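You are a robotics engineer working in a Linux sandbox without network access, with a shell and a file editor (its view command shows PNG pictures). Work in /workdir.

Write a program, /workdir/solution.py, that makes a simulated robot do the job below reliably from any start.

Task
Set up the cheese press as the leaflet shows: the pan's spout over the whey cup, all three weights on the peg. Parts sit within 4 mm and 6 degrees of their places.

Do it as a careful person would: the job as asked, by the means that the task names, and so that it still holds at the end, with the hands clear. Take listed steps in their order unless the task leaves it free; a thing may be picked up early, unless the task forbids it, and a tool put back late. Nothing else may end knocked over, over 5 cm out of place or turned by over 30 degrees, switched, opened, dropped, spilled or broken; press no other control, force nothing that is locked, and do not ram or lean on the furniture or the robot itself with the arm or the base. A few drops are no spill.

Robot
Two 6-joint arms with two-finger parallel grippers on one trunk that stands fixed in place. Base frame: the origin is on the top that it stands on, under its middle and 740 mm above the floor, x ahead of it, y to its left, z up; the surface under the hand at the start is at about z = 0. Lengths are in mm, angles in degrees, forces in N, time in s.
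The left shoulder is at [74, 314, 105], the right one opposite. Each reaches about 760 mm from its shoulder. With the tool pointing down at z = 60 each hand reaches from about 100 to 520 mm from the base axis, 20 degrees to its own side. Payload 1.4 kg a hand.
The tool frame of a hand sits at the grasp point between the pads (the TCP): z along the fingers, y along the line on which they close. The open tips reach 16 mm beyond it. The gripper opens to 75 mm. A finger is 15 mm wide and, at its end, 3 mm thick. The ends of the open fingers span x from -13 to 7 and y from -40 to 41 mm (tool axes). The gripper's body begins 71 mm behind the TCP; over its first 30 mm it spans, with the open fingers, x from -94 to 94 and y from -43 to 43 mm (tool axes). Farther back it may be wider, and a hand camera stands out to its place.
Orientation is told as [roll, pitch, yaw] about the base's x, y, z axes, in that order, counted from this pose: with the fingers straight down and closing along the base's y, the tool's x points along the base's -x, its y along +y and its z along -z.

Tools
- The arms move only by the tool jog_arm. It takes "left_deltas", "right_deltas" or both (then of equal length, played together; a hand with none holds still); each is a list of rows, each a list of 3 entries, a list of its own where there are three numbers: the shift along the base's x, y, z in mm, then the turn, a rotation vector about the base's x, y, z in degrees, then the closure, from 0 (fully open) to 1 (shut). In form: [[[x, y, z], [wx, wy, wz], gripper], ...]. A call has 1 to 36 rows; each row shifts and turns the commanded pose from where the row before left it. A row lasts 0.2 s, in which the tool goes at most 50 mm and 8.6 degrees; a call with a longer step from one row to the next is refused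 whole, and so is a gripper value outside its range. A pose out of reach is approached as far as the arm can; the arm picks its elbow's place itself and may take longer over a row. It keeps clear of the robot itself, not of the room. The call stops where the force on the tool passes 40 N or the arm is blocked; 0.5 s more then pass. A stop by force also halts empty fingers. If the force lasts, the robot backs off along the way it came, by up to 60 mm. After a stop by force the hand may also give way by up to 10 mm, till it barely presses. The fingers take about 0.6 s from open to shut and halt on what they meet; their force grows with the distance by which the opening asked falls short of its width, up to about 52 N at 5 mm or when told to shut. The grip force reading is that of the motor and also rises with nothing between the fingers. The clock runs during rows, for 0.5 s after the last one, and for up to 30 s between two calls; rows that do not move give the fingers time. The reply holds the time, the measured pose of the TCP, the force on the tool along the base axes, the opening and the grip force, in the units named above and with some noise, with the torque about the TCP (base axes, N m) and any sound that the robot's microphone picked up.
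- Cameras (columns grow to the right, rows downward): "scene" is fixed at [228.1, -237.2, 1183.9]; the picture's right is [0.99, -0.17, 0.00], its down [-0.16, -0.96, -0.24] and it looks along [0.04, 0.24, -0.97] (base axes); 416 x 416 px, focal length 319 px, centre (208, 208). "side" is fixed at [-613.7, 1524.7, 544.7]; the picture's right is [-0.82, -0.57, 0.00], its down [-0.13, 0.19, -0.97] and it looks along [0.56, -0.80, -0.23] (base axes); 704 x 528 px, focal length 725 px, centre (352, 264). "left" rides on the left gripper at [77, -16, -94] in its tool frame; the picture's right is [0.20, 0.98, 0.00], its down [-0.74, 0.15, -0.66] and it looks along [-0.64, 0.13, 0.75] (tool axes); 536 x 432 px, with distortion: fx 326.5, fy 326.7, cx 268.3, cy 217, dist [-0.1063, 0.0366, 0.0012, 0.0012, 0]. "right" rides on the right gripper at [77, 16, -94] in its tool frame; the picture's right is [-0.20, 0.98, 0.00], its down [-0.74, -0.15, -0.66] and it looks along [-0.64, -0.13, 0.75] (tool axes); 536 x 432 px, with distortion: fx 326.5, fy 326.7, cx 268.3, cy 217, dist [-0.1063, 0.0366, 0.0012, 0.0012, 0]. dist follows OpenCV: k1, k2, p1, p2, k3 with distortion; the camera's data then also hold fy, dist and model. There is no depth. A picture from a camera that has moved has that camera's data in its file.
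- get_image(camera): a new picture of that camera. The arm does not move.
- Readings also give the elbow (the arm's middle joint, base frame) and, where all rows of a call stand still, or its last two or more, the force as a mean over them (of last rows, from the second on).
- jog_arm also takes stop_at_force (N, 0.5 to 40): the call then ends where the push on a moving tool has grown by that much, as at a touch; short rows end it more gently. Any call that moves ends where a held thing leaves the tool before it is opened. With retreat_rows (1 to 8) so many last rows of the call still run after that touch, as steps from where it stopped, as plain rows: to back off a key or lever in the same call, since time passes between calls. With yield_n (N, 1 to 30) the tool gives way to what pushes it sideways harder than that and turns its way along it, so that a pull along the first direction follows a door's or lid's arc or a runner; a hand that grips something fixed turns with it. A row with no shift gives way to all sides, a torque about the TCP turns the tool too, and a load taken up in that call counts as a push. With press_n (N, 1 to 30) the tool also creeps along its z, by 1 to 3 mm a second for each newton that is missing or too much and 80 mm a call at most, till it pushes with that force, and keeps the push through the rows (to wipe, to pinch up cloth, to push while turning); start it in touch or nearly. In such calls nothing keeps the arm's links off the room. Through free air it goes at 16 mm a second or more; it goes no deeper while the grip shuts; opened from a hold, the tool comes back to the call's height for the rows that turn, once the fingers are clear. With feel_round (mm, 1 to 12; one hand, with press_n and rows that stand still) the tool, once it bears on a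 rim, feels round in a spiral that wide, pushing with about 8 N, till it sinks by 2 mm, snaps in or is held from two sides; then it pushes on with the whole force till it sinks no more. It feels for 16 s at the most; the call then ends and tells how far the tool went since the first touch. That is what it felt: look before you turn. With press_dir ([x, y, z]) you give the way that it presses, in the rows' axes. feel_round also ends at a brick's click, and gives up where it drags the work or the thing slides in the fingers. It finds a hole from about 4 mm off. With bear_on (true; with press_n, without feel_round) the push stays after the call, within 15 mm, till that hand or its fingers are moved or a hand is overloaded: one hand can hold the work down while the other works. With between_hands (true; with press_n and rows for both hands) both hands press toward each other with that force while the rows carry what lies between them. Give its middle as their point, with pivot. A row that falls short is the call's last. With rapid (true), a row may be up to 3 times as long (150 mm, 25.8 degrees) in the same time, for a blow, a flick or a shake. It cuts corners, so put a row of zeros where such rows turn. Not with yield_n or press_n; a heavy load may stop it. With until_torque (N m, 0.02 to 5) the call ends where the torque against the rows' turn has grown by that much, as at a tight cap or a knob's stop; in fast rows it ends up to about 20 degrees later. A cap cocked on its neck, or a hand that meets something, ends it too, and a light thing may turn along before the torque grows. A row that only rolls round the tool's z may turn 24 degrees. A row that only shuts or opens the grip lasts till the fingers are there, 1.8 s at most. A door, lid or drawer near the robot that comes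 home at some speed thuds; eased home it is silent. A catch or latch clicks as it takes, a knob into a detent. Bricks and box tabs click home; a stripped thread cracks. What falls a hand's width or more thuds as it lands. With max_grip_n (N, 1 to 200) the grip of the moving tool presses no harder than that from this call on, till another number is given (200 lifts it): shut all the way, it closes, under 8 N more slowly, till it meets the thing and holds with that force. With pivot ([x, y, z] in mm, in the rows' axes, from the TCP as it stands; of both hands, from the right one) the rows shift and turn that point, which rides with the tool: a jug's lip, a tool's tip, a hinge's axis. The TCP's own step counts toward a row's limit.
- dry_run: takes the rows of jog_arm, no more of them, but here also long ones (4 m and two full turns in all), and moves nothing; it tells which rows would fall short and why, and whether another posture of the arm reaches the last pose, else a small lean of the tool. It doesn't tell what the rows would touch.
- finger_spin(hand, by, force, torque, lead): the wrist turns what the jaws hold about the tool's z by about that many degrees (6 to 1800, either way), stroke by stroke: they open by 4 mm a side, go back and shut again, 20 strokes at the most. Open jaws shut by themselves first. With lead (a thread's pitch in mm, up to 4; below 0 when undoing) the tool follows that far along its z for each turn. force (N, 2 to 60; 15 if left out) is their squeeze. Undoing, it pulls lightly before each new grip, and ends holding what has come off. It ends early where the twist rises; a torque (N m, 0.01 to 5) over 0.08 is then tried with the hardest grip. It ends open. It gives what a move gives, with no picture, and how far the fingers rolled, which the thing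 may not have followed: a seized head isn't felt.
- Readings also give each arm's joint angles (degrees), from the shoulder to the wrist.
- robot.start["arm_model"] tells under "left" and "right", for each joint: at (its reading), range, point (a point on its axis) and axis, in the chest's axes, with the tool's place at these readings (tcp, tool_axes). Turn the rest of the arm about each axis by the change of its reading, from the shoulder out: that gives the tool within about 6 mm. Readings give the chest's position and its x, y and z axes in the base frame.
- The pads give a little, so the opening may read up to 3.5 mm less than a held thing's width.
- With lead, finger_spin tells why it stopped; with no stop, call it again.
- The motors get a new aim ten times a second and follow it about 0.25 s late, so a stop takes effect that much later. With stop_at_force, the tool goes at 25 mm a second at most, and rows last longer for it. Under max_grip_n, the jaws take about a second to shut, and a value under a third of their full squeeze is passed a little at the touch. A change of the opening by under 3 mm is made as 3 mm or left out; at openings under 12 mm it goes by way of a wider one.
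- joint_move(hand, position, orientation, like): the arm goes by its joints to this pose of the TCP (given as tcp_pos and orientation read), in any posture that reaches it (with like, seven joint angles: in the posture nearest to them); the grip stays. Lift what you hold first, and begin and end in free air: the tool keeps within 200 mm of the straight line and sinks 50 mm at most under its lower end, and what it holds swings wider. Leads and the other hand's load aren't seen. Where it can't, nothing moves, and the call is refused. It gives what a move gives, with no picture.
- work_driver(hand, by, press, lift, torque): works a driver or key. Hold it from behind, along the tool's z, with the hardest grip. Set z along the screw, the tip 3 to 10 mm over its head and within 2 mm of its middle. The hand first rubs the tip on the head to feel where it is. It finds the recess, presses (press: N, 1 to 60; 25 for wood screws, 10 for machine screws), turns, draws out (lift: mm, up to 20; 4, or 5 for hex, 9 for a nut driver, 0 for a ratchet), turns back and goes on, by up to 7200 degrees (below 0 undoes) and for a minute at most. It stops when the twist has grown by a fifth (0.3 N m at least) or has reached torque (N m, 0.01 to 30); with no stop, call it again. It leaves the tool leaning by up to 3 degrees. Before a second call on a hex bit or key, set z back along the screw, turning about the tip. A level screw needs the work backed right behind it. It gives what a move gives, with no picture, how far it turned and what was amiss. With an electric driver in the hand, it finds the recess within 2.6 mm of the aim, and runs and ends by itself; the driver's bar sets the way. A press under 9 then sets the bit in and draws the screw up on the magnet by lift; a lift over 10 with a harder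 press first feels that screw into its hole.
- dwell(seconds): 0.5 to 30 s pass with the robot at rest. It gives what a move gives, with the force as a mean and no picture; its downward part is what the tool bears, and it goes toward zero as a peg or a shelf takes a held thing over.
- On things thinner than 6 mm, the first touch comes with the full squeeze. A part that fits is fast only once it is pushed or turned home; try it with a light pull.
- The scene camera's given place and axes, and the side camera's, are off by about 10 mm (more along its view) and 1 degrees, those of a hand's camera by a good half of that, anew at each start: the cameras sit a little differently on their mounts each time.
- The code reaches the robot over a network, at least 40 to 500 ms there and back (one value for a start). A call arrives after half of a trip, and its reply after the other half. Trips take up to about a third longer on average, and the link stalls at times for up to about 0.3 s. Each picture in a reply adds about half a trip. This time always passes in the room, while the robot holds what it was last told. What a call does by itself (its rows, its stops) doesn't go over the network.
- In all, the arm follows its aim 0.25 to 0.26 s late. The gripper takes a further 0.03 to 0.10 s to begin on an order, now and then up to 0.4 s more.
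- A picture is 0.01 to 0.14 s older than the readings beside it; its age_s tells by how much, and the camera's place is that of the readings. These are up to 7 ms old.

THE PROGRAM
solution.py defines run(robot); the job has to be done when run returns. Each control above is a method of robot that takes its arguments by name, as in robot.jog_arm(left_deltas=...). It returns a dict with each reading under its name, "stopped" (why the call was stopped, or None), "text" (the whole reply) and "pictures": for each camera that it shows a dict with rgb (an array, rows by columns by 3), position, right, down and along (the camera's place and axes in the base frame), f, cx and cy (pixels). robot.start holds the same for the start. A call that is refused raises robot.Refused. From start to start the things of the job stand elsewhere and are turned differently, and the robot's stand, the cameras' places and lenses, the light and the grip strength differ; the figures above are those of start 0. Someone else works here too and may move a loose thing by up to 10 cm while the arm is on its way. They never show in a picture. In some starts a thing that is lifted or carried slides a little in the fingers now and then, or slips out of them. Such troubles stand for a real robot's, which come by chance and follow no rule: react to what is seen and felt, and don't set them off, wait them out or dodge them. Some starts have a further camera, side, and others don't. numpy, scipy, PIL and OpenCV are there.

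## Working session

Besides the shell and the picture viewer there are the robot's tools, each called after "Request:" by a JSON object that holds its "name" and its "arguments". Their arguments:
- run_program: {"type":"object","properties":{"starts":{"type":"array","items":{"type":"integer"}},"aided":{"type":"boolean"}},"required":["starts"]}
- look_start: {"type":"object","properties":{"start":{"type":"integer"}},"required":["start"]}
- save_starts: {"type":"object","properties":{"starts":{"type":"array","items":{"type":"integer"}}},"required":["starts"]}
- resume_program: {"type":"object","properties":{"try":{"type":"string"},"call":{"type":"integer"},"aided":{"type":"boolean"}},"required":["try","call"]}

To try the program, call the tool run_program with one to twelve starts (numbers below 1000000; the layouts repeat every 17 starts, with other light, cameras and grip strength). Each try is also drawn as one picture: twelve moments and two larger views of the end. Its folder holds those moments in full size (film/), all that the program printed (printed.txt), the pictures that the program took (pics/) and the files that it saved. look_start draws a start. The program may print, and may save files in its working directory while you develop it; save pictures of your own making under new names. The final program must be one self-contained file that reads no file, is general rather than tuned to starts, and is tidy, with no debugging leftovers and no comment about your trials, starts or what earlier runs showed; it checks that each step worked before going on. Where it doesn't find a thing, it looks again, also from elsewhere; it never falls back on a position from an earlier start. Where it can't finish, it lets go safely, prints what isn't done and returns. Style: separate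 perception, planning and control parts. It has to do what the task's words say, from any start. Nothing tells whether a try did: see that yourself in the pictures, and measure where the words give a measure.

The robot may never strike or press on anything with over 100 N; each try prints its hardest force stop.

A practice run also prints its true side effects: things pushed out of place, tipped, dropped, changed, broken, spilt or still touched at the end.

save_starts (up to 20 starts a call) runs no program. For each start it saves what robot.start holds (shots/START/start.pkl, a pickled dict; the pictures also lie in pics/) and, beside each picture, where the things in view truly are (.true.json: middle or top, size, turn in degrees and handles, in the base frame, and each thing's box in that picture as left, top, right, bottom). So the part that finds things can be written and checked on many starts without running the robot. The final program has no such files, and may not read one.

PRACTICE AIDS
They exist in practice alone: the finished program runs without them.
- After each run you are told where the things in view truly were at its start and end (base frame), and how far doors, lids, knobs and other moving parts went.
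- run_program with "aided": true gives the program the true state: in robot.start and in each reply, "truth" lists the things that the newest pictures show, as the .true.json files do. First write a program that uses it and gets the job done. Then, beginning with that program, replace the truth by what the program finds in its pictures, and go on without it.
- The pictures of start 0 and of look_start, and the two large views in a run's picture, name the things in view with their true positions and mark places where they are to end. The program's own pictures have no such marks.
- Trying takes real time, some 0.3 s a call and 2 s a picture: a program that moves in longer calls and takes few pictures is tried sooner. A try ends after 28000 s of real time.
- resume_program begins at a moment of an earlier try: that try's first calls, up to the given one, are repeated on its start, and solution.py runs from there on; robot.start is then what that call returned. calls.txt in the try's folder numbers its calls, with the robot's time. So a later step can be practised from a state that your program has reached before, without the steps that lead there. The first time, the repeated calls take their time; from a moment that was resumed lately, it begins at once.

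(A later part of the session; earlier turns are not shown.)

Request:
{"name": "run_program", "arguments": {"starts": [1124,1125,1126,1127,1128,1129,1130,1131,1132,1133,1134,1135]}}

```text
start 1124: the program ran to its end; ended at 959 s after 798 calls; force stops 0; side effects: none; picture: runs/038_start1124/film.png
truly, at the start (base frame, mm): cheese press base middle [333.0, 94.0, 27.0], turned 176.0 degrees; guide post middle [503.0, 552.0, 101.0], turned -89.0 degrees; guide post middle [504.0, 497.0, 101.0], turned -89.0 degrees; guide post middle [505.0, 442.0, 101.0], turned -89.0 degrees; guide post middle [506.0, 387.0, 101.0], turned -89.0 degrees; whey cup middle [295.0, -484.0, 28.0], turned -174.0 degrees; drip pan middle [238.0, -339.0, 18.0], turned 61.0 degrees; filled cheese mould middle [402.0, -284.0, 48.0], turned -86.0 degrees; round follower middle [419.0, -398.0, 27.0], turned -86.0 degrees; pusher block middle [180.0, -511.0, 28.0], turned -109.0 degrees; pressing plate middle [357.0, 476.0, 61.0], turned -86.0 degrees; iron weight middle [250.0, 316.0, 21.0], turned -59.0 degrees; iron weight middle [388.0, 294.0, 21.0], turned -21.0 degrees; iron weight middle [472.0, 314.0, 21.0], turned -89.0 degrees; right press board middle [333.0, -374.0, 4.0], turned -86.0 degrees; left press board middle [390.0, 425.0, 17.0], turned -89.0 degrees
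truly, at the end (base frame, mm): cheese press base middle [333.0, 94.0, 27.0], turned 176.0 degrees; guide post middle [301.0, 159.0, 113.0], turned -154.0 degrees; guide post middle [293.0, 35.0, 113.0], turned -170.0 degrees; guide post middle [445.0, 149.0, 113.0], turned -134.0 degrees; guide post middle [437.0, 25.0, 113.0], turned -134.0 degrees; whey cup middle [242.0, 99.0, 26.0], turned -132.0 degrees; drip pan middle [342.0, 95.0, 60.0], turned 176.0 degrees; filled cheese mould middle [368.0, 93.0, 96.0], turned -53.0 degrees; round follower middle [368.0, 93.0, 129.0], turned -24.0 degrees; pusher block middle [369.0, 94.0, 145.0], turned 31.0 degrees; pressing plate middle [369.0, 92.0, 220.0], turned 176.0 degrees; iron weight middle [369.0, 91.0, 247.0], turned -42.0 degrees; iron weight middle [370.0, 93.0, 221.0], turned -64.0 degrees; iron weight middle [370.0, 91.0, 195.0], turned -112.0 degrees; right press board middle [333.0, -374.0, 4.0], turned -86.0 degrees; left press board middle [390.0, 425.0, 17.0], turned -89.0 degrees
The cheese press is set up.

start 1125: the program ran to its end; ended at 982 s after 948 calls; force stops 0; side effects: none; picture: runs/038_start1125/film.png
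truly, at the start (base frame, mm): cheese press base middle [330.0, 217.0, 27.0], turned -171.0 degrees; guide post middle [482.0, 638.0, 101.0], turned -90.0 degrees; guide post middle [481.0, 583.0, 101.0], turned -90.0 degrees; guide post middle [481.0, 528.0, 101.0], turned -90.0 degrees; guide post middle [481.0, 473.0, 101.0], turned -90.0 degrees; whey cup middle [182.0, -383.0, 25.0], turned -25.0 degrees; drip pan middle [207.0, -218.0, 18.0], turned -106.0 degrees; filled cheese mould middle [432.0, -182.0, 48.0], turned -174.0 degrees; round follower middle [430.0, -295.0, 27.0], turned -90.0 degrees; pusher block middle [408.0, -389.0, 31.0], turned -171.0 degrees; pressing plate middle [327.0, 574.0, 61.0], turned 5.0 degrees; iron weight middle [265.0, 402.0, 21.0], turned -90.0 degrees; iron weight middle [355.0, 402.0, 21.0], turned -90.0 degrees; iron weight middle [445.0, 401.0, 21.0], turned -90.0 degrees; right press board middle [345.0, -265.0, 4.0], turned -90.0 degrees; left press board middle [366.0, 514.0, 17.0], turned -90.0 degrees
truly, at the end (base frame, mm): cheese press base middle [330.0, 217.0, 27.0], turned -171.0 degrees; guide post middle [285.0, 272.0, 113.0], turned -136.0 degrees; guide post middle [304.0, 149.0, 113.0], turned -160.0 degrees; guide post middle [426.0, 295.0, 113.0], turned -130.0 degrees; guide post middle [447.0, 173.0, 113.0], turned -121.0 degrees; whey cup middle [238.0, 202.0, 26.0], turned -144.0 degrees; drip pan middle [338.0, 217.0, 60.0], turned -170.0 degrees; filled cheese mould middle [366.0, 224.0, 96.0], turned -129.0 degrees; round follower middle [366.0, 224.0, 129.0], turned -40.0 degrees; pusher block middle [366.0, 223.0, 145.0], turned -96.0 degrees; pressing plate middle [366.0, 223.0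, 220.0], turned 10.0 degrees; iron weight middle [365.0, 224.0, 247.0], turned -80.0 degrees; iron weight middle [365.0, 223.0, 221.0], turned -125.0 degrees; iron weight middle [366.0, 223.0, 195.0], turned -124.0 degrees; right press board middle [345.0, -265.0, 4.0], turned -90.0 degrees; left press board middle [366.0, 514.0, 17.0], turned -90.0 degrees
The cheese press is set up.

start 1126: the simulator could not run this start; take another

start 1127: the program ran to its end; ended at 1297 s after 971 calls; force stops 0; side effects: none; picture: runs/038_start1127/film.png
truly, at the start (base frame, mm): cheese press base middle [350.0, 171.0, 27.0], turned 159.0 degrees; guide post middle [511.0, 607.0, 101.0], turned -92.0 degrees; guide post middle [509.0, 552.0, 101.0], turned -92.0 degrees; guide post middle [508.0, 497.0, 101.0], turned -92.0 degrees; guide post middle [506.0, 442.0, 101.0], turned -92.0 degrees; whey cup middle [317.0, -440.0, 28.0], turned -160.0 degrees; drip pan middle [231.0, -260.0, 18.0], turned 131.0 degrees; filled cheese mould middle [409.0, -183.0, 48.0], turned -147.0 degrees; round follower middle [430.0, -345.0, 27.0], turned -90.0 degrees; pusher block middle [465.0, -451.0, 31.0], turned -91.0 degrees; pressing plate middle [334.0, 532.0, 61.0], turned -92.0 degrees; iron weight middle [232.0, 371.0, 20.0], turned -60.0 degrees; iron weight middle [368.0, 357.0, 21.0], turned -1.0 degrees; iron weight middle [447.0, 355.0, 21.0], turned -12.0 degrees; right press board middle [345.0, -315.0, 4.0], turned -90.0 degrees; left press board middle [392.0, 485.0, 17.0], turned -92.0 degrees
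truly, at the end (base frame, mm): cheese press base middle [350.0, 171.0, 27.0], turned 159.0 degrees; guide post middle [340.0, 241.0, 113.0], turned -132.0 degrees; guide post middle [295.0, 125.0, 113.0], turned -165.0 degrees; guide post middle [474.0, 189.0, 113.0], turned -141.0 degrees; guide post middle [429.0, 74.0, 113.0], turned -140.0 degrees; whey cup middle [265.0, 203.0, 26.0], turned -4.0 degrees; drip pan middle [359.0, 168.0, 60.0], turned 159.0 degrees; filled cheese mould middle [383.0, 158.0, 96.0], turned -117.0 degrees; round follower middle [385.0, 158.0, 129.0], turned -24.0 degrees; pusher block middle [385.0, 159.0, 145.0], turned -28.0 degrees; pressing plate middle [385.0, 157.0, 220.0], turned 159.0 degrees; iron weight middle [383.0, 157.0, 247.0], turned -56.0 degrees; iron weight middle [384.0, 158.0, 221.0], turned -36.0 degrees; iron weight middle [386.0, 157.0, 195.0], turned -48.0 degrees; right press board middle [345.0, -315.0, 4.0], turned -90.0 degrees; left press board middle [392.0, 485.0, 17.0], turned -92.0 degrees
The cheese press is set up.

start 1128: the program ran to its end; ended at 965 s after 817 calls; force stops 0; side effects: none; picture: runs/038_start1128/film.png
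truly, at the start (base frame, mm): cheese press base middle [246.0, 127.0, 27.0], turned -172.0 degrees; guide post middle [500.0, 552.0, 101.0], turned -89.0 degrees; guide post middle [501.0, 497.0, 101.0], turned -89.0 degrees; guide post middle [502.0, 442.0, 101.0], turned -89.0 degrees; guide post middle [502.0, 387.0, 101.0], turned -89.0 degrees; whey cup middle [325.0, -268.0, 28.0], turned -14.0 degrees; drip pan middle [186.0, -210.0, 17.0], turned 97.0 degrees; filled cheese mould middle [294.0, -400.0, 48.0], turned -95.0 degrees; round follower middle [428.0, -405.0, 27.0], turned -90.0 degrees; pusher block middle [431.0, -488.0, 31.0], turned 83.0 degrees; pressing plate middle [307.0, 466.0, 61.0], turned 95.0 degrees; iron weight middle [257.0, 295.0, 21.0], turned -63.0 degrees; iron weight middle [356.0, 303.0, 21.0], turned -1.0 degrees; iron weight middle [441.0, 295.0, 21.0], turned -66.0 degrees; right press board middle [343.0, -375.0, 4.0], turned -90.0 degrees; left press board middle [387.0, 426.0, 17.0], turned -89.0 degrees
truly, at the end (base frame, mm): cheese press base middle [246.0, 127.0, 27.0], turned -172.0 degrees; guide post middle [203.0, 184.0, 113.0], turned -158.0 degrees; guide post middle [220.0, 60.0, 113.0], turned 180.0 degrees; guide post middle [345.0, 202.0, 113.0], turned -128.0 degrees; guide post middle [362.0, 80.0, 113.0], turned -141.0 degrees; whey cup middle [155.0, 114.0, 26.0], turned -17.0 degrees; drip pan middle [256.0, 128.0, 60.0], turned -171.0 degrees; filled cheese mould middle [283.0, 131.0, 96.0], turned -10.0 degrees; round follower middle [281.0, 131.0, 129.0], turned -8.0 degrees; pusher block middle [281.0, 132.0, 145.0], turned 178.0 degrees; pressing plate middle [282.0, 130.0, 220.0], turned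 8.0 degrees; iron weight middle [283.0, 130.0, 247.0], turned -50.0 degrees; iron weight middle [282.0, 132.0, 221.0], turned -7.0 degrees; iron weight middle [283.0, 131.0, 195.0], turned -69.0 degrees; right press board middle [343.0, -375.0, 4.0], turned -90.0 degrees; left press board middle [387.0, 426.0, 17.0], turned -89.0 degrees
The cheese press is set up.

start 1129: the program ran to its end; ended at 869 s after 776 calls; force stops 0; side effects: none; picture: runs/038_start1129/film.png
truly, at the start (base frame, mm): cheese press base middle [223.0, 100.0, 27.0], turned -174.0 degrees; guide post middle [505.0, 500.0, 101.0], turned -90.0 degrees; guide post middle [505.0, 445.0, 101.0], turned -90.0 degrees; guide post middle [505.0, 390.0, 101.0], turned -90.0 degrees; guide post middle [505.0, 335.0, 101.0], turned -90.0 degrees; whey cup middle [193.0, -533.0, 28.0], turned 43.0 degrees; drip pan middle [236.0, -262.0, 18.0], turned -158.0 degrees; filled cheese mould middle [400.0, -319.0, 48.0], turned -87.0 degrees; round follower middle [417.0, -433.0, 27.0], turned -87.0 degrees; pusher block middle [328.0, -521.0, 31.0], turned -15.0 degrees; pressing plate middle [242.0, 441.0, 61.0], turned -92.0 degrees; iron weight middle [397.0, 342.0, 21.0], turned -116.0 degrees; iron weight middle [380.0, 263.0, 21.0], turned -90.0 degrees; iron weight middle [470.0, 263.0, 21.0], turned -90.0 degrees; right press board middle [330.0, -408.0, 4.0], turned -87.0 degrees; left press board middle [390.0, 375.0, 17.0], turned -90.0 degrees
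truly, at the end (base frame, mm): cheese press base middle [223.0, 100.0, 27.0], turned -174.0 degrees; guide post middle [181.0, 158.0, 113.0], turned -160.0 degrees; guide post middle [324.0, 174.0, 113.0], turned -134.0 degrees; guide post middle [195.0, 35.0, 113.0], turned -164.0 degrees; guide post middle [338.0, 51.0, 113.0], turned -144.0 degrees; whey cup middle [133.0, 91.0, 26.0], turned 109.0 degrees; drip pan middle [233.0, 102.0, 60.0], turned -174.0 degrees; filled cheese mould middle [259.0, 105.0, 96.0], turned -23.0 degrees; round follower middle [259.0, 105.0, 129.0], turned -1.0 degrees; pusher block middle [259.0, 104.0, 145.0], turned 80.0 degrees; pressing plate middle [259.0, 105.0, 220.0], turned -173.0 degrees; iron weight middle [258.0, 106.0, 221.0], turned 165.0 degrees; iron weight middle [258.0, 104.0, 247.0], turned -108.0 degrees; iron weight middle [260.0, 104.0, 195.0], turned -104.0 degrees; right press board middle [330.0, -408.0, 4.0], turned -87.0 degrees; left press board middle [390.0, 375.0, 17.0], turned -90.0 degrees
The cheese press is set up.

start 1130: the program ran to its end; ended at 932 s after 811 calls; force stops 0; side effects: none; picture: runs/038_start1130/film.png
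truly, at the start (base frame, mm): cheese press base middle [374.0, 163.0, 27.0], turned 108.0 degrees; guide post middle [505.0, 650.0, 101.0], turned -90.0 degrees; guide post middle [505.0, 595.0, 101.0], turned -90.0 degrees; guide post middle [505.0, 540.0, 101.0], turned -90.0 degrees; guide post middle [505.0, 485.0, 101.0], turned -90.0 degrees; whey cup middle [292.0, -352.0, 28.0], turned 116.0 degrees; drip pan middle [230.0, -212.0, 18.0], turned 154.0 degrees; filled cheese mould middle [411.0, -178.0, 48.0], turned -89.0 degrees; round follower middle [427.0, -314.0, 27.0], turned -43.0 degrees; pusher block middle [370.0, -424.0, 28.0], turned -178.0 degrees; pressing plate middle [330.0, 570.0, 61.0], turned -90.0 degrees; iron weight middle [241.0, 423.0, 21.0], turned 165.0 degrees; iron weight middle [380.0, 413.0, 21.0], turned -90.0 degrees; iron weight middle [470.0, 413.0, 21.0], turned -90.0 degrees; right press board middle [338.0, -264.0, 4.0], turned -89.0 degrees; left press board middle [390.0, 525.0, 17.0], turned -90.0 degrees
truly, at the end (base frame, mm): cheese press base middle [374.0, 163.0, 27.0], turned 108.0 degrees; guide post middle [305.0, 177.0, 113.0], turned -156.0 degrees; guide post middle [422.0, 217.0, 113.0], turned -141.0 degrees; guide post middle [350.0, 41.0, 113.0], turned -171.0 degrees; guide post middle [468.0, 80.0, 113.0], turned -137.0 degrees; whey cup middle [344.0, 249.0, 26.0], turned 9.0 degrees; drip pan middle [377.0, 155.0, 60.0], turned 109.0 degrees; filled cheese mould middle [385.0, 128.0, 96.0], turned -52.0 degrees; round follower middle [386.0, 129.0, 129.0], turned 9.0 degrees; pusher block middle [385.0, 128.0, 145.0], turned -76.0 degrees; pressing plate middle [385.0, 127.0, 220.0], turned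 -72.0 degrees; iron weight middle [384.0, 128.0, 247.0], turned 74.0 degrees; iron weight middle [384.0, 127.0, 221.0], turned -137.0 degrees; iron weight middle [384.0, 128.0, 195.0], turned -132.0 degrees; right press board middle [338.0, -264.0, 4.0], turned -89.0 degrees; left press board middle [390.0, 525.0, 17.0], turned -90.0 degrees
The cheese press is set up.

start 1131: the program ran to its end; ended at 859 s after 708 calls; force stops 0; side effects: none; picture: runs/038_start1131/film.png
truly, at the start (base frame, mm): cheese press base middle [334.0, 157.0, 27.0], turned -88.0 degrees; guide post middle [500.0, 642.0, 101.0], turned -89.0 degrees; guide post middle [500.0, 587.0, 101.0], turned -89.0 degrees; guide post middle [501.0, 532.0, 101.0], turned -89.0 degrees; guide post middle [502.0, 477.0, 101.0], turned -89.0 degrees; whey cup middle [292.0, -378.0, 28.0], turned -30.0 degrees; drip pan middle [202.0, -231.0, 18.0], turned 97.0 degrees; filled cheese mould middle [420.0, -180.0, 48.0], turned -90.0 degrees; round follower middle [385.0, -291.0, 27.0], turned -85.0 degrees; pusher block middle [455.0, -399.0, 31.0], turned 72.0 degrees; pressing plate middle [296.0, 565.0, 61.0], turned -8.0 degrees; iron weight middle [278.0, 400.0, 21.0], turned -5.0 degrees; iron weight middle [379.0, 403.0, 21.0], turned -89.0 degrees; iron weight middle [469.0, 405.0, 21.0], turned -89.0 degrees; right press board middle [345.0, -265.0, 4.0], turned -90.0 degrees; left press board middle [387.0, 515.0, 17.0], turned -89.0 degrees
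truly, at the end (base frame, mm): cheese press base middle [334.0, 157.0, 27.0], turned -88.0 degrees; guide post middle [268.0, 262.0, 113.0], turned -123.0 degrees; guide post middle [274.0, 119.0, 113.0], turned -168.0 degrees; guide post middle [391.0, 267.0, 113.0], turned -124.0 degrees; guide post middle [397.0, 123.0, 113.0], turned -138.0 degrees; whey cup middle [337.0, 64.0, 26.0], turned 91.0 degrees; drip pan middle [333.0, 167.0, 60.0], turned -87.0 degrees; filled cheese mould middle [333.0, 195.0, 96.0], turned -54.0 degrees; round follower middle [335.0, 193.0, 129.0], turned -24.0 degrees; pusher block middle [336.0, 193.0, 145.0], turned 144.0 degrees; pressing plate middle [332.0, 192.0, 220.0], turned -88.0 degrees; iron weight middle [333.0, 192.0, 247.0], turned -8.0 degrees; iron weight middle [334.0, 192.0, 221.0], turned -127.0 degrees; iron weight middle [332.0, 192.0, 195.0], turned -132.0 degrees; right press board middle [345.0, -265.0, 4.0], turned -90.0 degrees; left press board middle [387.0, 515.0, 17.0], turned -89.0 degrees
The cheese press is set up.

start 1132: the program ran to its end; ended at 990 s after 772 calls; force stops 0; side effects: none; picture: runs/038_start1132/film.png
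truly, at the start (base frame, mm): cheese press base middle [398.0, 53.0, 27.0], turned -93.0 degrees; guide post middle [500.0, 542.0, 101.0], turned -90.0 degrees; guide post middle [500.0, 487.0, 101.0], turned -90.0 degrees; guide post middle [500.0, 432.0, 101.0], turned -90.0 degrees; guide post middle [499.0, 377.0, 101.0], turned -90.0 degrees; whey cup middle [198.0, -492.0, 28.0], turned -162.0 degrees; drip pan middle [229.0, -202.0, 18.0], turned 128.0 degrees; filled cheese mould middle [408.0, -260.0, 48.0], turned 160.0 degrees; round follower middle [405.0, -381.0, 27.0], turned -89.0 degrees; pusher block middle [343.0, -513.0, 28.0], turned -180.0 degrees; pressing plate middle [312.0, 440.0, 61.0], turned -8.0 degrees; iron weight middle [245.0, 290.0, 21.0], turned 156.0 degrees; iron weight middle [374.0, 305.0, 21.0], turned -90.0 degrees; iron weight middle [464.0, 305.0, 21.0], turned -90.0 degrees; right press board middle [320.0, -352.0, 4.0], turned -89.0 degrees; left press board middle [384.0, 417.0, 17.0], turned -90.0 degrees
truly, at the end (base frame, mm): cheese press base middle [398.0, 53.0, 27.0], turned -93.0 degrees; guide post middle [341.0, 165.0, 113.0], turned -148.0 degrees; guide post middle [334.0, 21.0, 113.0], turned -168.0 degrees; guide post middle [464.0, 158.0, 113.0], turned -127.0 degrees; guide post middle [458.0, 15.0, 113.0], turned -138.0 degrees; whey cup middle [392.0, -37.0, 26.0], turned -8.0 degrees; drip pan middle [398.0, 62.0, 60.0], turned -93.0 degrees; filled cheese mould middle [398.0, 90.0, 96.0], turned -155.0 degrees; round follower middle [399.0, 91.0, 129.0], turned -31.0 degrees; pusher block middle [399.0, 91.0, 145.0], turned -81.0 degrees; pressing plate middle [399.0, 91.0, 220.0], turned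 -93.0 degrees; iron weight middle [400.0, 92.0, 247.0], turned -175.0 degrees; iron weight middle [400.0, 91.0, 221.0], turned -151.0 degrees; iron weight middle [399.0, 91.0, 195.0], turned -141.0 degrees; right press board middle [320.0, -352.0, 4.0], turned -89.0 degrees; left press board middle [385.0, 417.0, 17.0], turned -90.0 degrees
truly, parts that move: pastry box right side turns from 90 (shut) to 0 (open) degrees: 0 at the start, 0 to 0 on the way, 0 at the end
The cheese press is set up.

start 1133: the program ran to its end; ended at 784 s after 730 calls; force stops 0; side effects: none; picture: runs/038_start1133/film.png
truly, at the start (base frame, mm): cheese press base middle [348.0, 93.0, 27.0], turned 164.0 degrees; guide post middle [501.0, 564.0, 101.0], turned -88.0 degrees; guide post middle [502.0, 510.0, 101.0], turned -88.0 degrees; guide post middle [504.0, 455.0, 101.0], turned -88.0 degrees; guide post middle [505.0, 400.0, 101.0], turned -88.0 degrees; whey cup middle [237.0, -519.0, 28.0], turned 153.0 degrees; drip pan middle [245.0, -227.0, 18.0], turned 51.0 degrees; filled cheese mould middle [413.0, -283.0, 48.0], turned -88.0 degrees; round follower middle [289.0, -414.0, 27.0], turned 110.0 degrees; pusher block middle [394.0, -508.0, 31.0], turned 129.0 degrees; pressing plate middle [328.0, 479.0, 61.0], turned -88.0 degrees; iron weight middle [281.0, 329.0, 21.0], turned -122.0 degrees; iron weight middle [371.0, 320.0, 21.0], turned -165.0 degrees; iron weight middle [462.0, 317.0, 21.0], turned 90.0 degrees; right press board middle [341.0, -371.0, 4.0], turned -88.0 degrees; left press board middle [389.0, 436.0, 17.0], turned -88.0 degrees
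truly, at the end (base frame, mm): cheese press base middle [348.0, 93.0, 27.0], turned 164.0 degrees; guide post middle [332.0, 162.0, 113.0], turned -147.0 degrees; guide post middle [297.0, 43.0, 113.0], turned -157.0 degrees; guide post middle [470.0, 122.0, 113.0], turned -122.0 degrees; guide post middle [436.0, 3.0, 113.0], turned -141.0 degrees; whey cup middle [262.0, 117.0, 26.0], turned -162.0 degrees; drip pan middle [357.0, 90.0, 60.0], turned 164.0 degrees; filled cheese mould middle [383.0, 83.0, 96.0], turned -40.0 degrees; round follower middle [383.0, 84.0, 129.0], turned -150.0 degrees; pusher block middle [382.0, 83.0, 145.0], turned -147.0 degrees; pressing plate middle [382.0, 84.0, 220.0], turned 164.0 degrees; iron weight middle [382.0, 83.0, 247.0], turned 168.0 degrees; iron weight middle [382.0, 83.0, 221.0], turned 150.0 degrees; iron weight middle [383.0, 83.0, 195.0], turned 34.0 degrees; right press board middle [341.0, -371.0, 4.0], turned -88.0 degrees; left press board middle [389.0, 436.0, 17.0], turned -88.0 degrees
The cheese press is set up.

start 1134: the program ran to its end; ended at 968 s after 873 calls; force stops 0; side effects: none; picture: runs/038_start1134/film.png
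truly, at the start (base frame, mm): cheese press base middle [349.0, 71.0, 27.0], turned -111.0 degrees; guide post middle [505.0, 550.0, 101.0], turned -90.0 degrees; guide post middle [505.0, 495.0, 101.0], turned -90.0 degrees; guide post middle [505.0, 440.0, 101.0], turned -90.0 degrees; guide post middle [505.0, 385.0, 101.0], turned -90.0 degrees; whey cup middle [261.0, -525.0, 26.0], turned -12.0 degrees; drip pan middle [225.0, -317.0, 18.0], turned 95.0 degrees; filled cheese mould middle [390.0, -271.0, 48.0], turned -172.0 degrees; round follower middle [430.0, -395.0, 27.0], turned -90.0 degrees; pusher block middle [373.0, -499.0, 31.0], turned -168.0 degrees; pressing plate middle [389.0, 452.0, 61.0], turned -90.0 degrees; iron weight middle [235.0, 320.0, 20.0], turned -89.0 degrees; iron weight middle [369.0, 301.0, 21.0], turned -127.0 degrees; iron weight middle [470.0, 313.0, 21.0], turned -90.0 degrees; right press board middle [345.0, -365.0, 4.0], turned -90.0 degrees; left press board middle [390.0, 425.0, 17.0], turned -90.0 degrees
truly, at the end (base frame, mm): cheese press base middle [349.0, 71.0, 27.0], turned -111.0 degrees; guide post middle [330.0, 194.0, 113.0], turned -141.0 degrees; guide post middle [279.0, 59.0, 113.0], turned -156.0 degrees; guide post middle [445.0, 150.0, 113.0], turned -131.0 degrees; guide post middle [394.0, 15.0, 113.0], turned -141.0 degrees; whey cup middle [315.0, -15.0, 26.0], turned 126.0 degrees; drip pan middle [352.0, 80.0, 60.0], turned -112.0 degrees; filled cheese mould middle [361.0, 105.0, 96.0], turned -152.0 degrees; round follower middle [362.0, 104.0, 129.0], turned -26.0 degrees; pusher block middle [361.0, 103.0, 145.0], turned -85.0 degrees; pressing plate middle [361.0, 104.0, 220.0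], turned -111.0 degrees; iron weight middle [361.0, 105.0, 247.0], turned -111.0 degrees; iron weight middle [361.0, 105.0, 221.0], turned -169.0 degrees; iron weight middle [361.0, 105.0, 195.0], turned -93.0 degrees; right press board middle [345.0, -365.0, 4.0], turned -90.0 degrees; left press board middle [390.0, 425.0, 17.0], turned -90.0 degrees
The cheese press is set up.

start 1135: the program ran to its end; ended at 882 s after 766 calls; force stops 0; side effects: none; picture: runs/038_start1135/film.png
truly, at the start (base frame, mm): cheese press base middle [317.0, 67.0, 27.0], turned -101.0 degrees; guide post middle [505.0, 550.0, 101.0], turned -90.0 degrees; guide post middle [505.0, 495.0, 101.0], turned -90.0 degrees; guide post middle [505.0, 440.0, 101.0], turned -90.0 degrees; guide post middle [505.0, 385.0, 101.0], turned -90.0 degrees; whey cup middle [418.0, -497.0, 28.0], turned 165.0 degrees; drip pan middle [218.0, -287.0, 18.0], turned -109.0 degrees; filled cheese mould middle [401.0, -276.0, 48.0], turned -94.0 degrees; round follower middle [408.0, -376.0, 27.0], turned -99.0 degrees; pusher block middle [232.0, -496.0, 31.0], turned 20.0 degrees; pressing plate middle [274.0, 469.0, 61.0], turned 20.0 degrees; iron weight middle [290.0, 313.0, 21.0], turned -90.0 degrees; iron weight middle [446.0, 419.0, 21.0], turned 174.0 degrees; iron weight middle [470.0, 313.0, 21.0], turned -90.0 degrees; right press board middle [321.0, -356.0, 4.0], turned -94.0 degrees; left press board middle [390.0, 425.0, 17.0], turned -90.0 degrees
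truly, at the end (base frame, mm): cheese press base middle [317.0, 67.0, 27.0], turned -101.0 degrees; guide post middle [277.0, 186.0, 113.0], turned -147.0 degrees; guide post middle [250.0, 44.0, 113.0], turned -171.0 degrees; guide post middle [399.0, 162.0, 113.0], turned -131.0 degrees; guide post middle [372.0, 21.0, 113.0], turned -141.0 degrees; whey cup middle [299.0, -23.0, 26.0], turned -90.0 degrees; drip pan middle [319.0, 77.0, 60.0], turned -101.0 degrees; filled cheese mould middle [323.0, 103.0, 96.0], turned -40.0 degrees; round follower middle [323.0, 105.0, 129.0], turned -31.0 degrees; pusher block middle [322.0, 104.0, 145.0], turned 144.0 degrees; pressing plate middle [322.0, 105.0, 220.0], turned -101.0 degrees; iron weight middle [322.0, 106.0, 247.0], turned -95.0 degrees; iron weight middle [321.0, 106.0, 221.0], turned 129.0 degrees; iron weight middle [321.0, 106.0, 195.0], turned -135.0 degrees; right press board middle [321.0, -356.0, 4.0], turned -94.0 degrees; left press board middle [390.0, 425.0, 17.0], turned -90.0 degrees
The cheese press is set up.
```

```bash
cd /workdir; cat dev/score.py; head -3 tmp/b034.txt; cat > tmp/b038.txt <<'EOF'
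1124|333 94 176|301 159 293 35 445 149 437 25|242 99|342 95 176|368 93 368 93 369 94|369 92 176|369 91 370 93 370 91
1125|330 217 -171|285 272 304 149 426 295 447 173|238 202|338 217 -170|366 224 366 224 366 223|366 223 10|365 224 365 223 366 223
1127|350 171 159|340 241 295 125 474 189 429 74|265 203|359 168 159|383 158 385 158 385 159|385 157 159|383 157 384 158 386 157
1128|246 127 -172|203 184 220 60 345 202 362 80|155 114|256 128 -171|283 131 281 131 281 132|282 130 8|283 130 282 132 283 131
1129|223 100 -174|181 158 324 174 195 35 338 51|133 91|233 102 -174|259 105 259 105 259 104|259 105 -173|258 106 258 104 260 104
1130|374 163 108|305 177 422 217 350 41 468 80|344 249|377 155 109|385 128 386 129 385 128|385 127 -72|384 128 384 127 384 128
1131|334 157 -88|268 262 274 119 391 267 397 123|337 64|333 167 -87|333 195 335 193 336 193|332 192 -88|333 192 334 192 332 192
1132|398 53 -93|341 165 334 21 464 158 458 15|392 -37|398 62 -93|398 90 399 91 399 91|399 91 -93|400 92 400 91 399 91
1133|348 93 164|332 162 297 43 470 122 436 3|262 117|357 90 164|383 83 383 84 382 83|382 84 164|382 83 382 83 383 83
1134|349 71 -111|330 194 279 59 445 150 394 15|315 -15|352 80 -112|361 105 362 104 361 103|361 104 -111|361 105 361 105 361 105
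1135|317 67 -101|277 186 250 44 399 162 372 21|299 -23|319 77 -101|323 103 323 105 322 104|322 105 -101|322 106 321 106 321 106
EOF
python3 dev/score.py tmp/b038.txt; for d in runs/038*; do echo $d $(ls $d/pics | grep scene.png | tr '\n' ' '); done
```

```text
"""score.py file : rows 'start | base x y yaw | 4 posts | cup | pan x y yaw | mould follower block | plate x y yaw | 3 weights'"""
import sys,numpy as np
R=lambda a:np.array([[np.cos(a),-np.sin(a)],[np.sin(a),np.cos(a)]])
for l in open(sys.argv[1]):
    f=[np.array(x.split(),float) for x in l.split('|')];b=f[1];r=R(np.radians(b[2]));ax=b[:2]-r@(36.5,0)
    loc=lambda p:(np.reshape(p,(-1,2))-ax)@r
    n=lambda v:np.linalg.norm(v,axis=-1)
    d=dict(posts=n(abs(loc(f[2]))-(72,62)),cup=n(loc(f[3])-(128,0)),pan=n(loc(f[4][:2]-R(np.radians(f[4][2]))@(26.5,0))),stack=n(loc(f[5])),plate=n(loc(f[6][:2])),weights=n(loc(f[7])))
    print(int(f[0][0]),*(f"{k} {v.max():.1f}" for k,v in d.items()),f"| on peg {n(f[7].reshape(-1,2)-f[6][:2]).max():.1f} | pan yaw {(f[4][2]-b[2]+180)%360-180:.0f} plate yaw {(f[6][2]-b[2]+90)%180-90:.0f}",'<<<' if max(v.max() for v in d.values())>3.5 else '')
1112|223 100 -174|181 158 324 174 195 35 338 51|133 91|233 101 -174|260 106 259 105 259 104|259 105 -174|258 106 259 106 260 105
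1113|374 163 109|304 177 422 217 350 41 468 80|344 249|376 154 109|385 130 386 129 385 129|387 129 109|386 129 386 129 386 130
1114|334 157 -88|268 262 273 119 391 268 398 124|337 66|333 166 -88|334 194 333 194 333 195|333 194 -88|333 195 333 195 333 195
1124 posts 1.1 cup 1.4 pan 2.0 stack 2.6 plate 0.7 weights 1.7 | on peg 1.4 | pan yaw 0 plate yaw 0 
1125 posts 1.5 cup 1.8 pan 2.2 stack 1.3 plate 0.3 weights 1.7 | on peg 1.4 | pan yaw 1 plate yaw 1 
1127 posts 1.1 cup 0.9 pan 0.7 stack 1.4 plate 1.3 weights 2.1 | on peg 2.0 | pan yaw 0 plate yaw 0 
1128 posts 1.5 cup 0.5 pan 0.1 stack 1.6 plate 2.1 weights 2.2 | on peg 2.0 | pan yaw 1 plate yaw 0 
1129 posts 1.5 cup 1.1 pan 1.0 stack 1.2 plate 1.2 weights 2.5 | on peg 1.4 | pan yaw 0 plate yaw 1 
1130 posts 1.8 cup 2.0 pan 1.7 stack 1.0 plate 1.3 weights 1.8 | on peg 1.4 | pan yaw 1 plate yaw 0 
1131 posts 1.3 cup 1.6 pan 1.1 stack 3.3 plate 1.6 weights 2.0 | on peg 2.0 | pan yaw 1 plate yaw 0 
1132 posts 1.6 cup 1.8 pan 1.1 stack 2.0 plate 1.8 weights 2.6 | on peg 1.4 | pan yaw 0 plate yaw 0 
1133 posts 1.1 cup 2.3 pan 0.7 stack 1.1 plate 1.5 weights 1.1 | on peg 1.4 | pan yaw 0 plate yaw 0 
1134 posts 1.2 cup 1.3 pan 0.5 stack 2.3 plate 1.5 weights 1.1 | on peg 1.0 | pan yaw -1 plate yaw 0 
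1135 posts 1.1 cup 0.6 pan 0.2 stack 2.4 plate 2.9 weights 4.3 | on peg 1.4 | pan yaw 0 plate yaw 0 <<<
runs/038_start1124 000_scene.png 007_scene.png
runs/038_start1125 000_scene.png 007_scene.png 054_scene.png
runs/038_start1127 000_scene.png 007_scene.png 796_scene.png
runs/038_start1128 000_scene.png 007_scene.png 572_scene.png
runs/038_start1129 000_scene.png 007_scene.png 684_scene.png
runs/038_start1130 000_scene.png 007_scene.png
runs/038_start1131 000_scene.png 007_scene.png
runs/038_start1132 000_scene.png 007_scene.png
runs/038_start1133 000_scene.png 007_scene.png
runs/038_start1134 000_scene.png 007_scene.png
runs/038_start1135 000_scene.png 007_scene.png
```

View /workdir/runs/038_start1127/film.png

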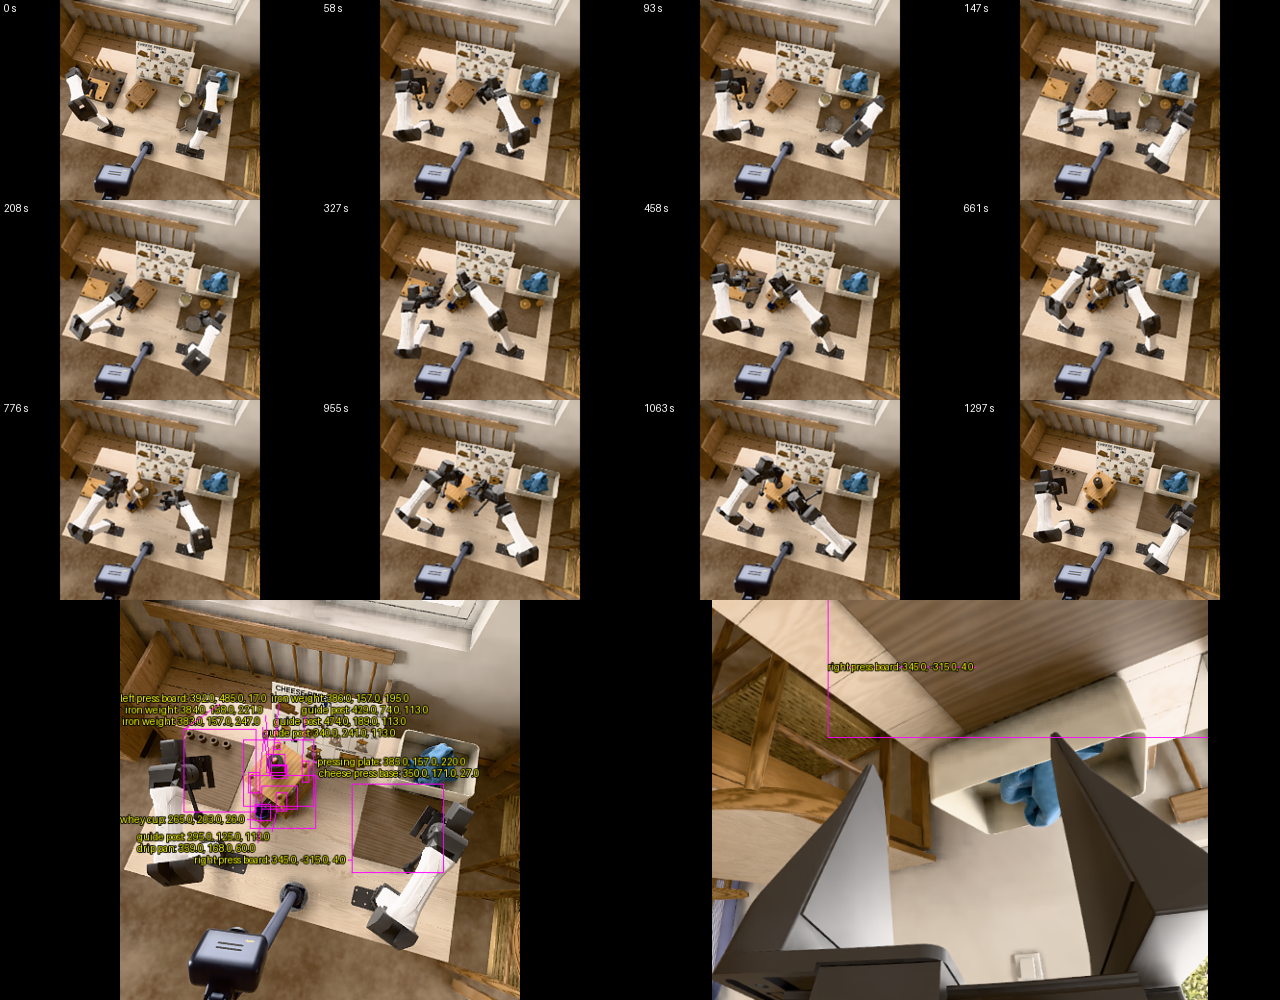

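```bash
cd /workdir; ls runs/038_start1135 runs/038_start1135/film; ls runs/038_start1135/pics | tail -30; tail -30 runs/038_start1135/calls.txt | cut -c1-200; cat tmp/before.py
```

```text
runs/038_start1135:
calls.txt
film
film.png
pics
printed.txt
solution.py

runs/038_start1135/film:
00_0s.png
01_39s.png
02_81s.png
03_104s.png
04_148s.png
05_209s.png
06_292s.png
07_412s.png
08_567s.png
09_666s.png
10_781s.png
11_882s.png
750_left.json
750_left.png
755_left.json
755_left.png
762_left.json
762_left.png
765_left.json
765_left.png
766_right.json
766_right.png
771_left.json
771_left.png
772_right.json
772_right.png
787_left.json
787_left.png
788_right.json
788_right.png
797_left.json
797_left.png
798_right.json
798_right.png
804_left.json
804_left.png
805_right.json
805_right.png
810_left.json
810_left.png
815_right.json
815_right.png
737 852.7 s dry_run
738 853.7 s jog_arm
739 853.9 s dry_run
740 854.9 s jog_arm
741 855.1 s dry_run
742 856.3 s jog_arm
743 856.5 s dry_run
744 857.5 s jog_arm
745 857.7 s get_image
746 858.4 s get_image
747 859.0 s dry_run
748 860.1 s jog_arm
749 861.3 s jog_arm
750 861.6 s dry_run
751 863.6 s jog_arm
752 863.8 s get_image
753 864.4 s get_image
754 865.3 s dry_run
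755 868.6 s jog_arm
756 869.9 s jog_arm
757 870.0 s get_image
758 871.2 s dry_run
759 873.9 s jog_arm
760 874.4 s dry_run
761 876.4 s jog_arm
762 876.6 s get_image
763 877.6 s dry_run
764 881.1 s jog_arm
765 881.2 s dry_run
766 882.3 s jog_arm
import cv2,numpy as np,glob,sys
rows=[]
for a in sys.argv[1:]:
    run,n=a.split(':');n=int(n)
    fs=sorted(glob.glob(f'/workdir/runs/{run}/pics/*.png'),key=lambda f:int(f.split('/')[-1].split('_')[0]))
    i=[int(f.split('/')[-1].split('_')[0]) for f in fs].index(n)
    ims=[]
    for f in fs[i-6:i+1]:
        im=cv2.resize(cv2.imread(f),(268,216),interpolation=cv2.INTER_AREA);cv2.putText(im,run[-4:]+' '+f.split('/')[-1][:-4],(3,14),0,.5,(0,255,255),2);ims.append(im)
    rows.append(np.hstack(ims))
cv2.imwrite('/workdir/tmp/a.png',np.vstack(rows))
```

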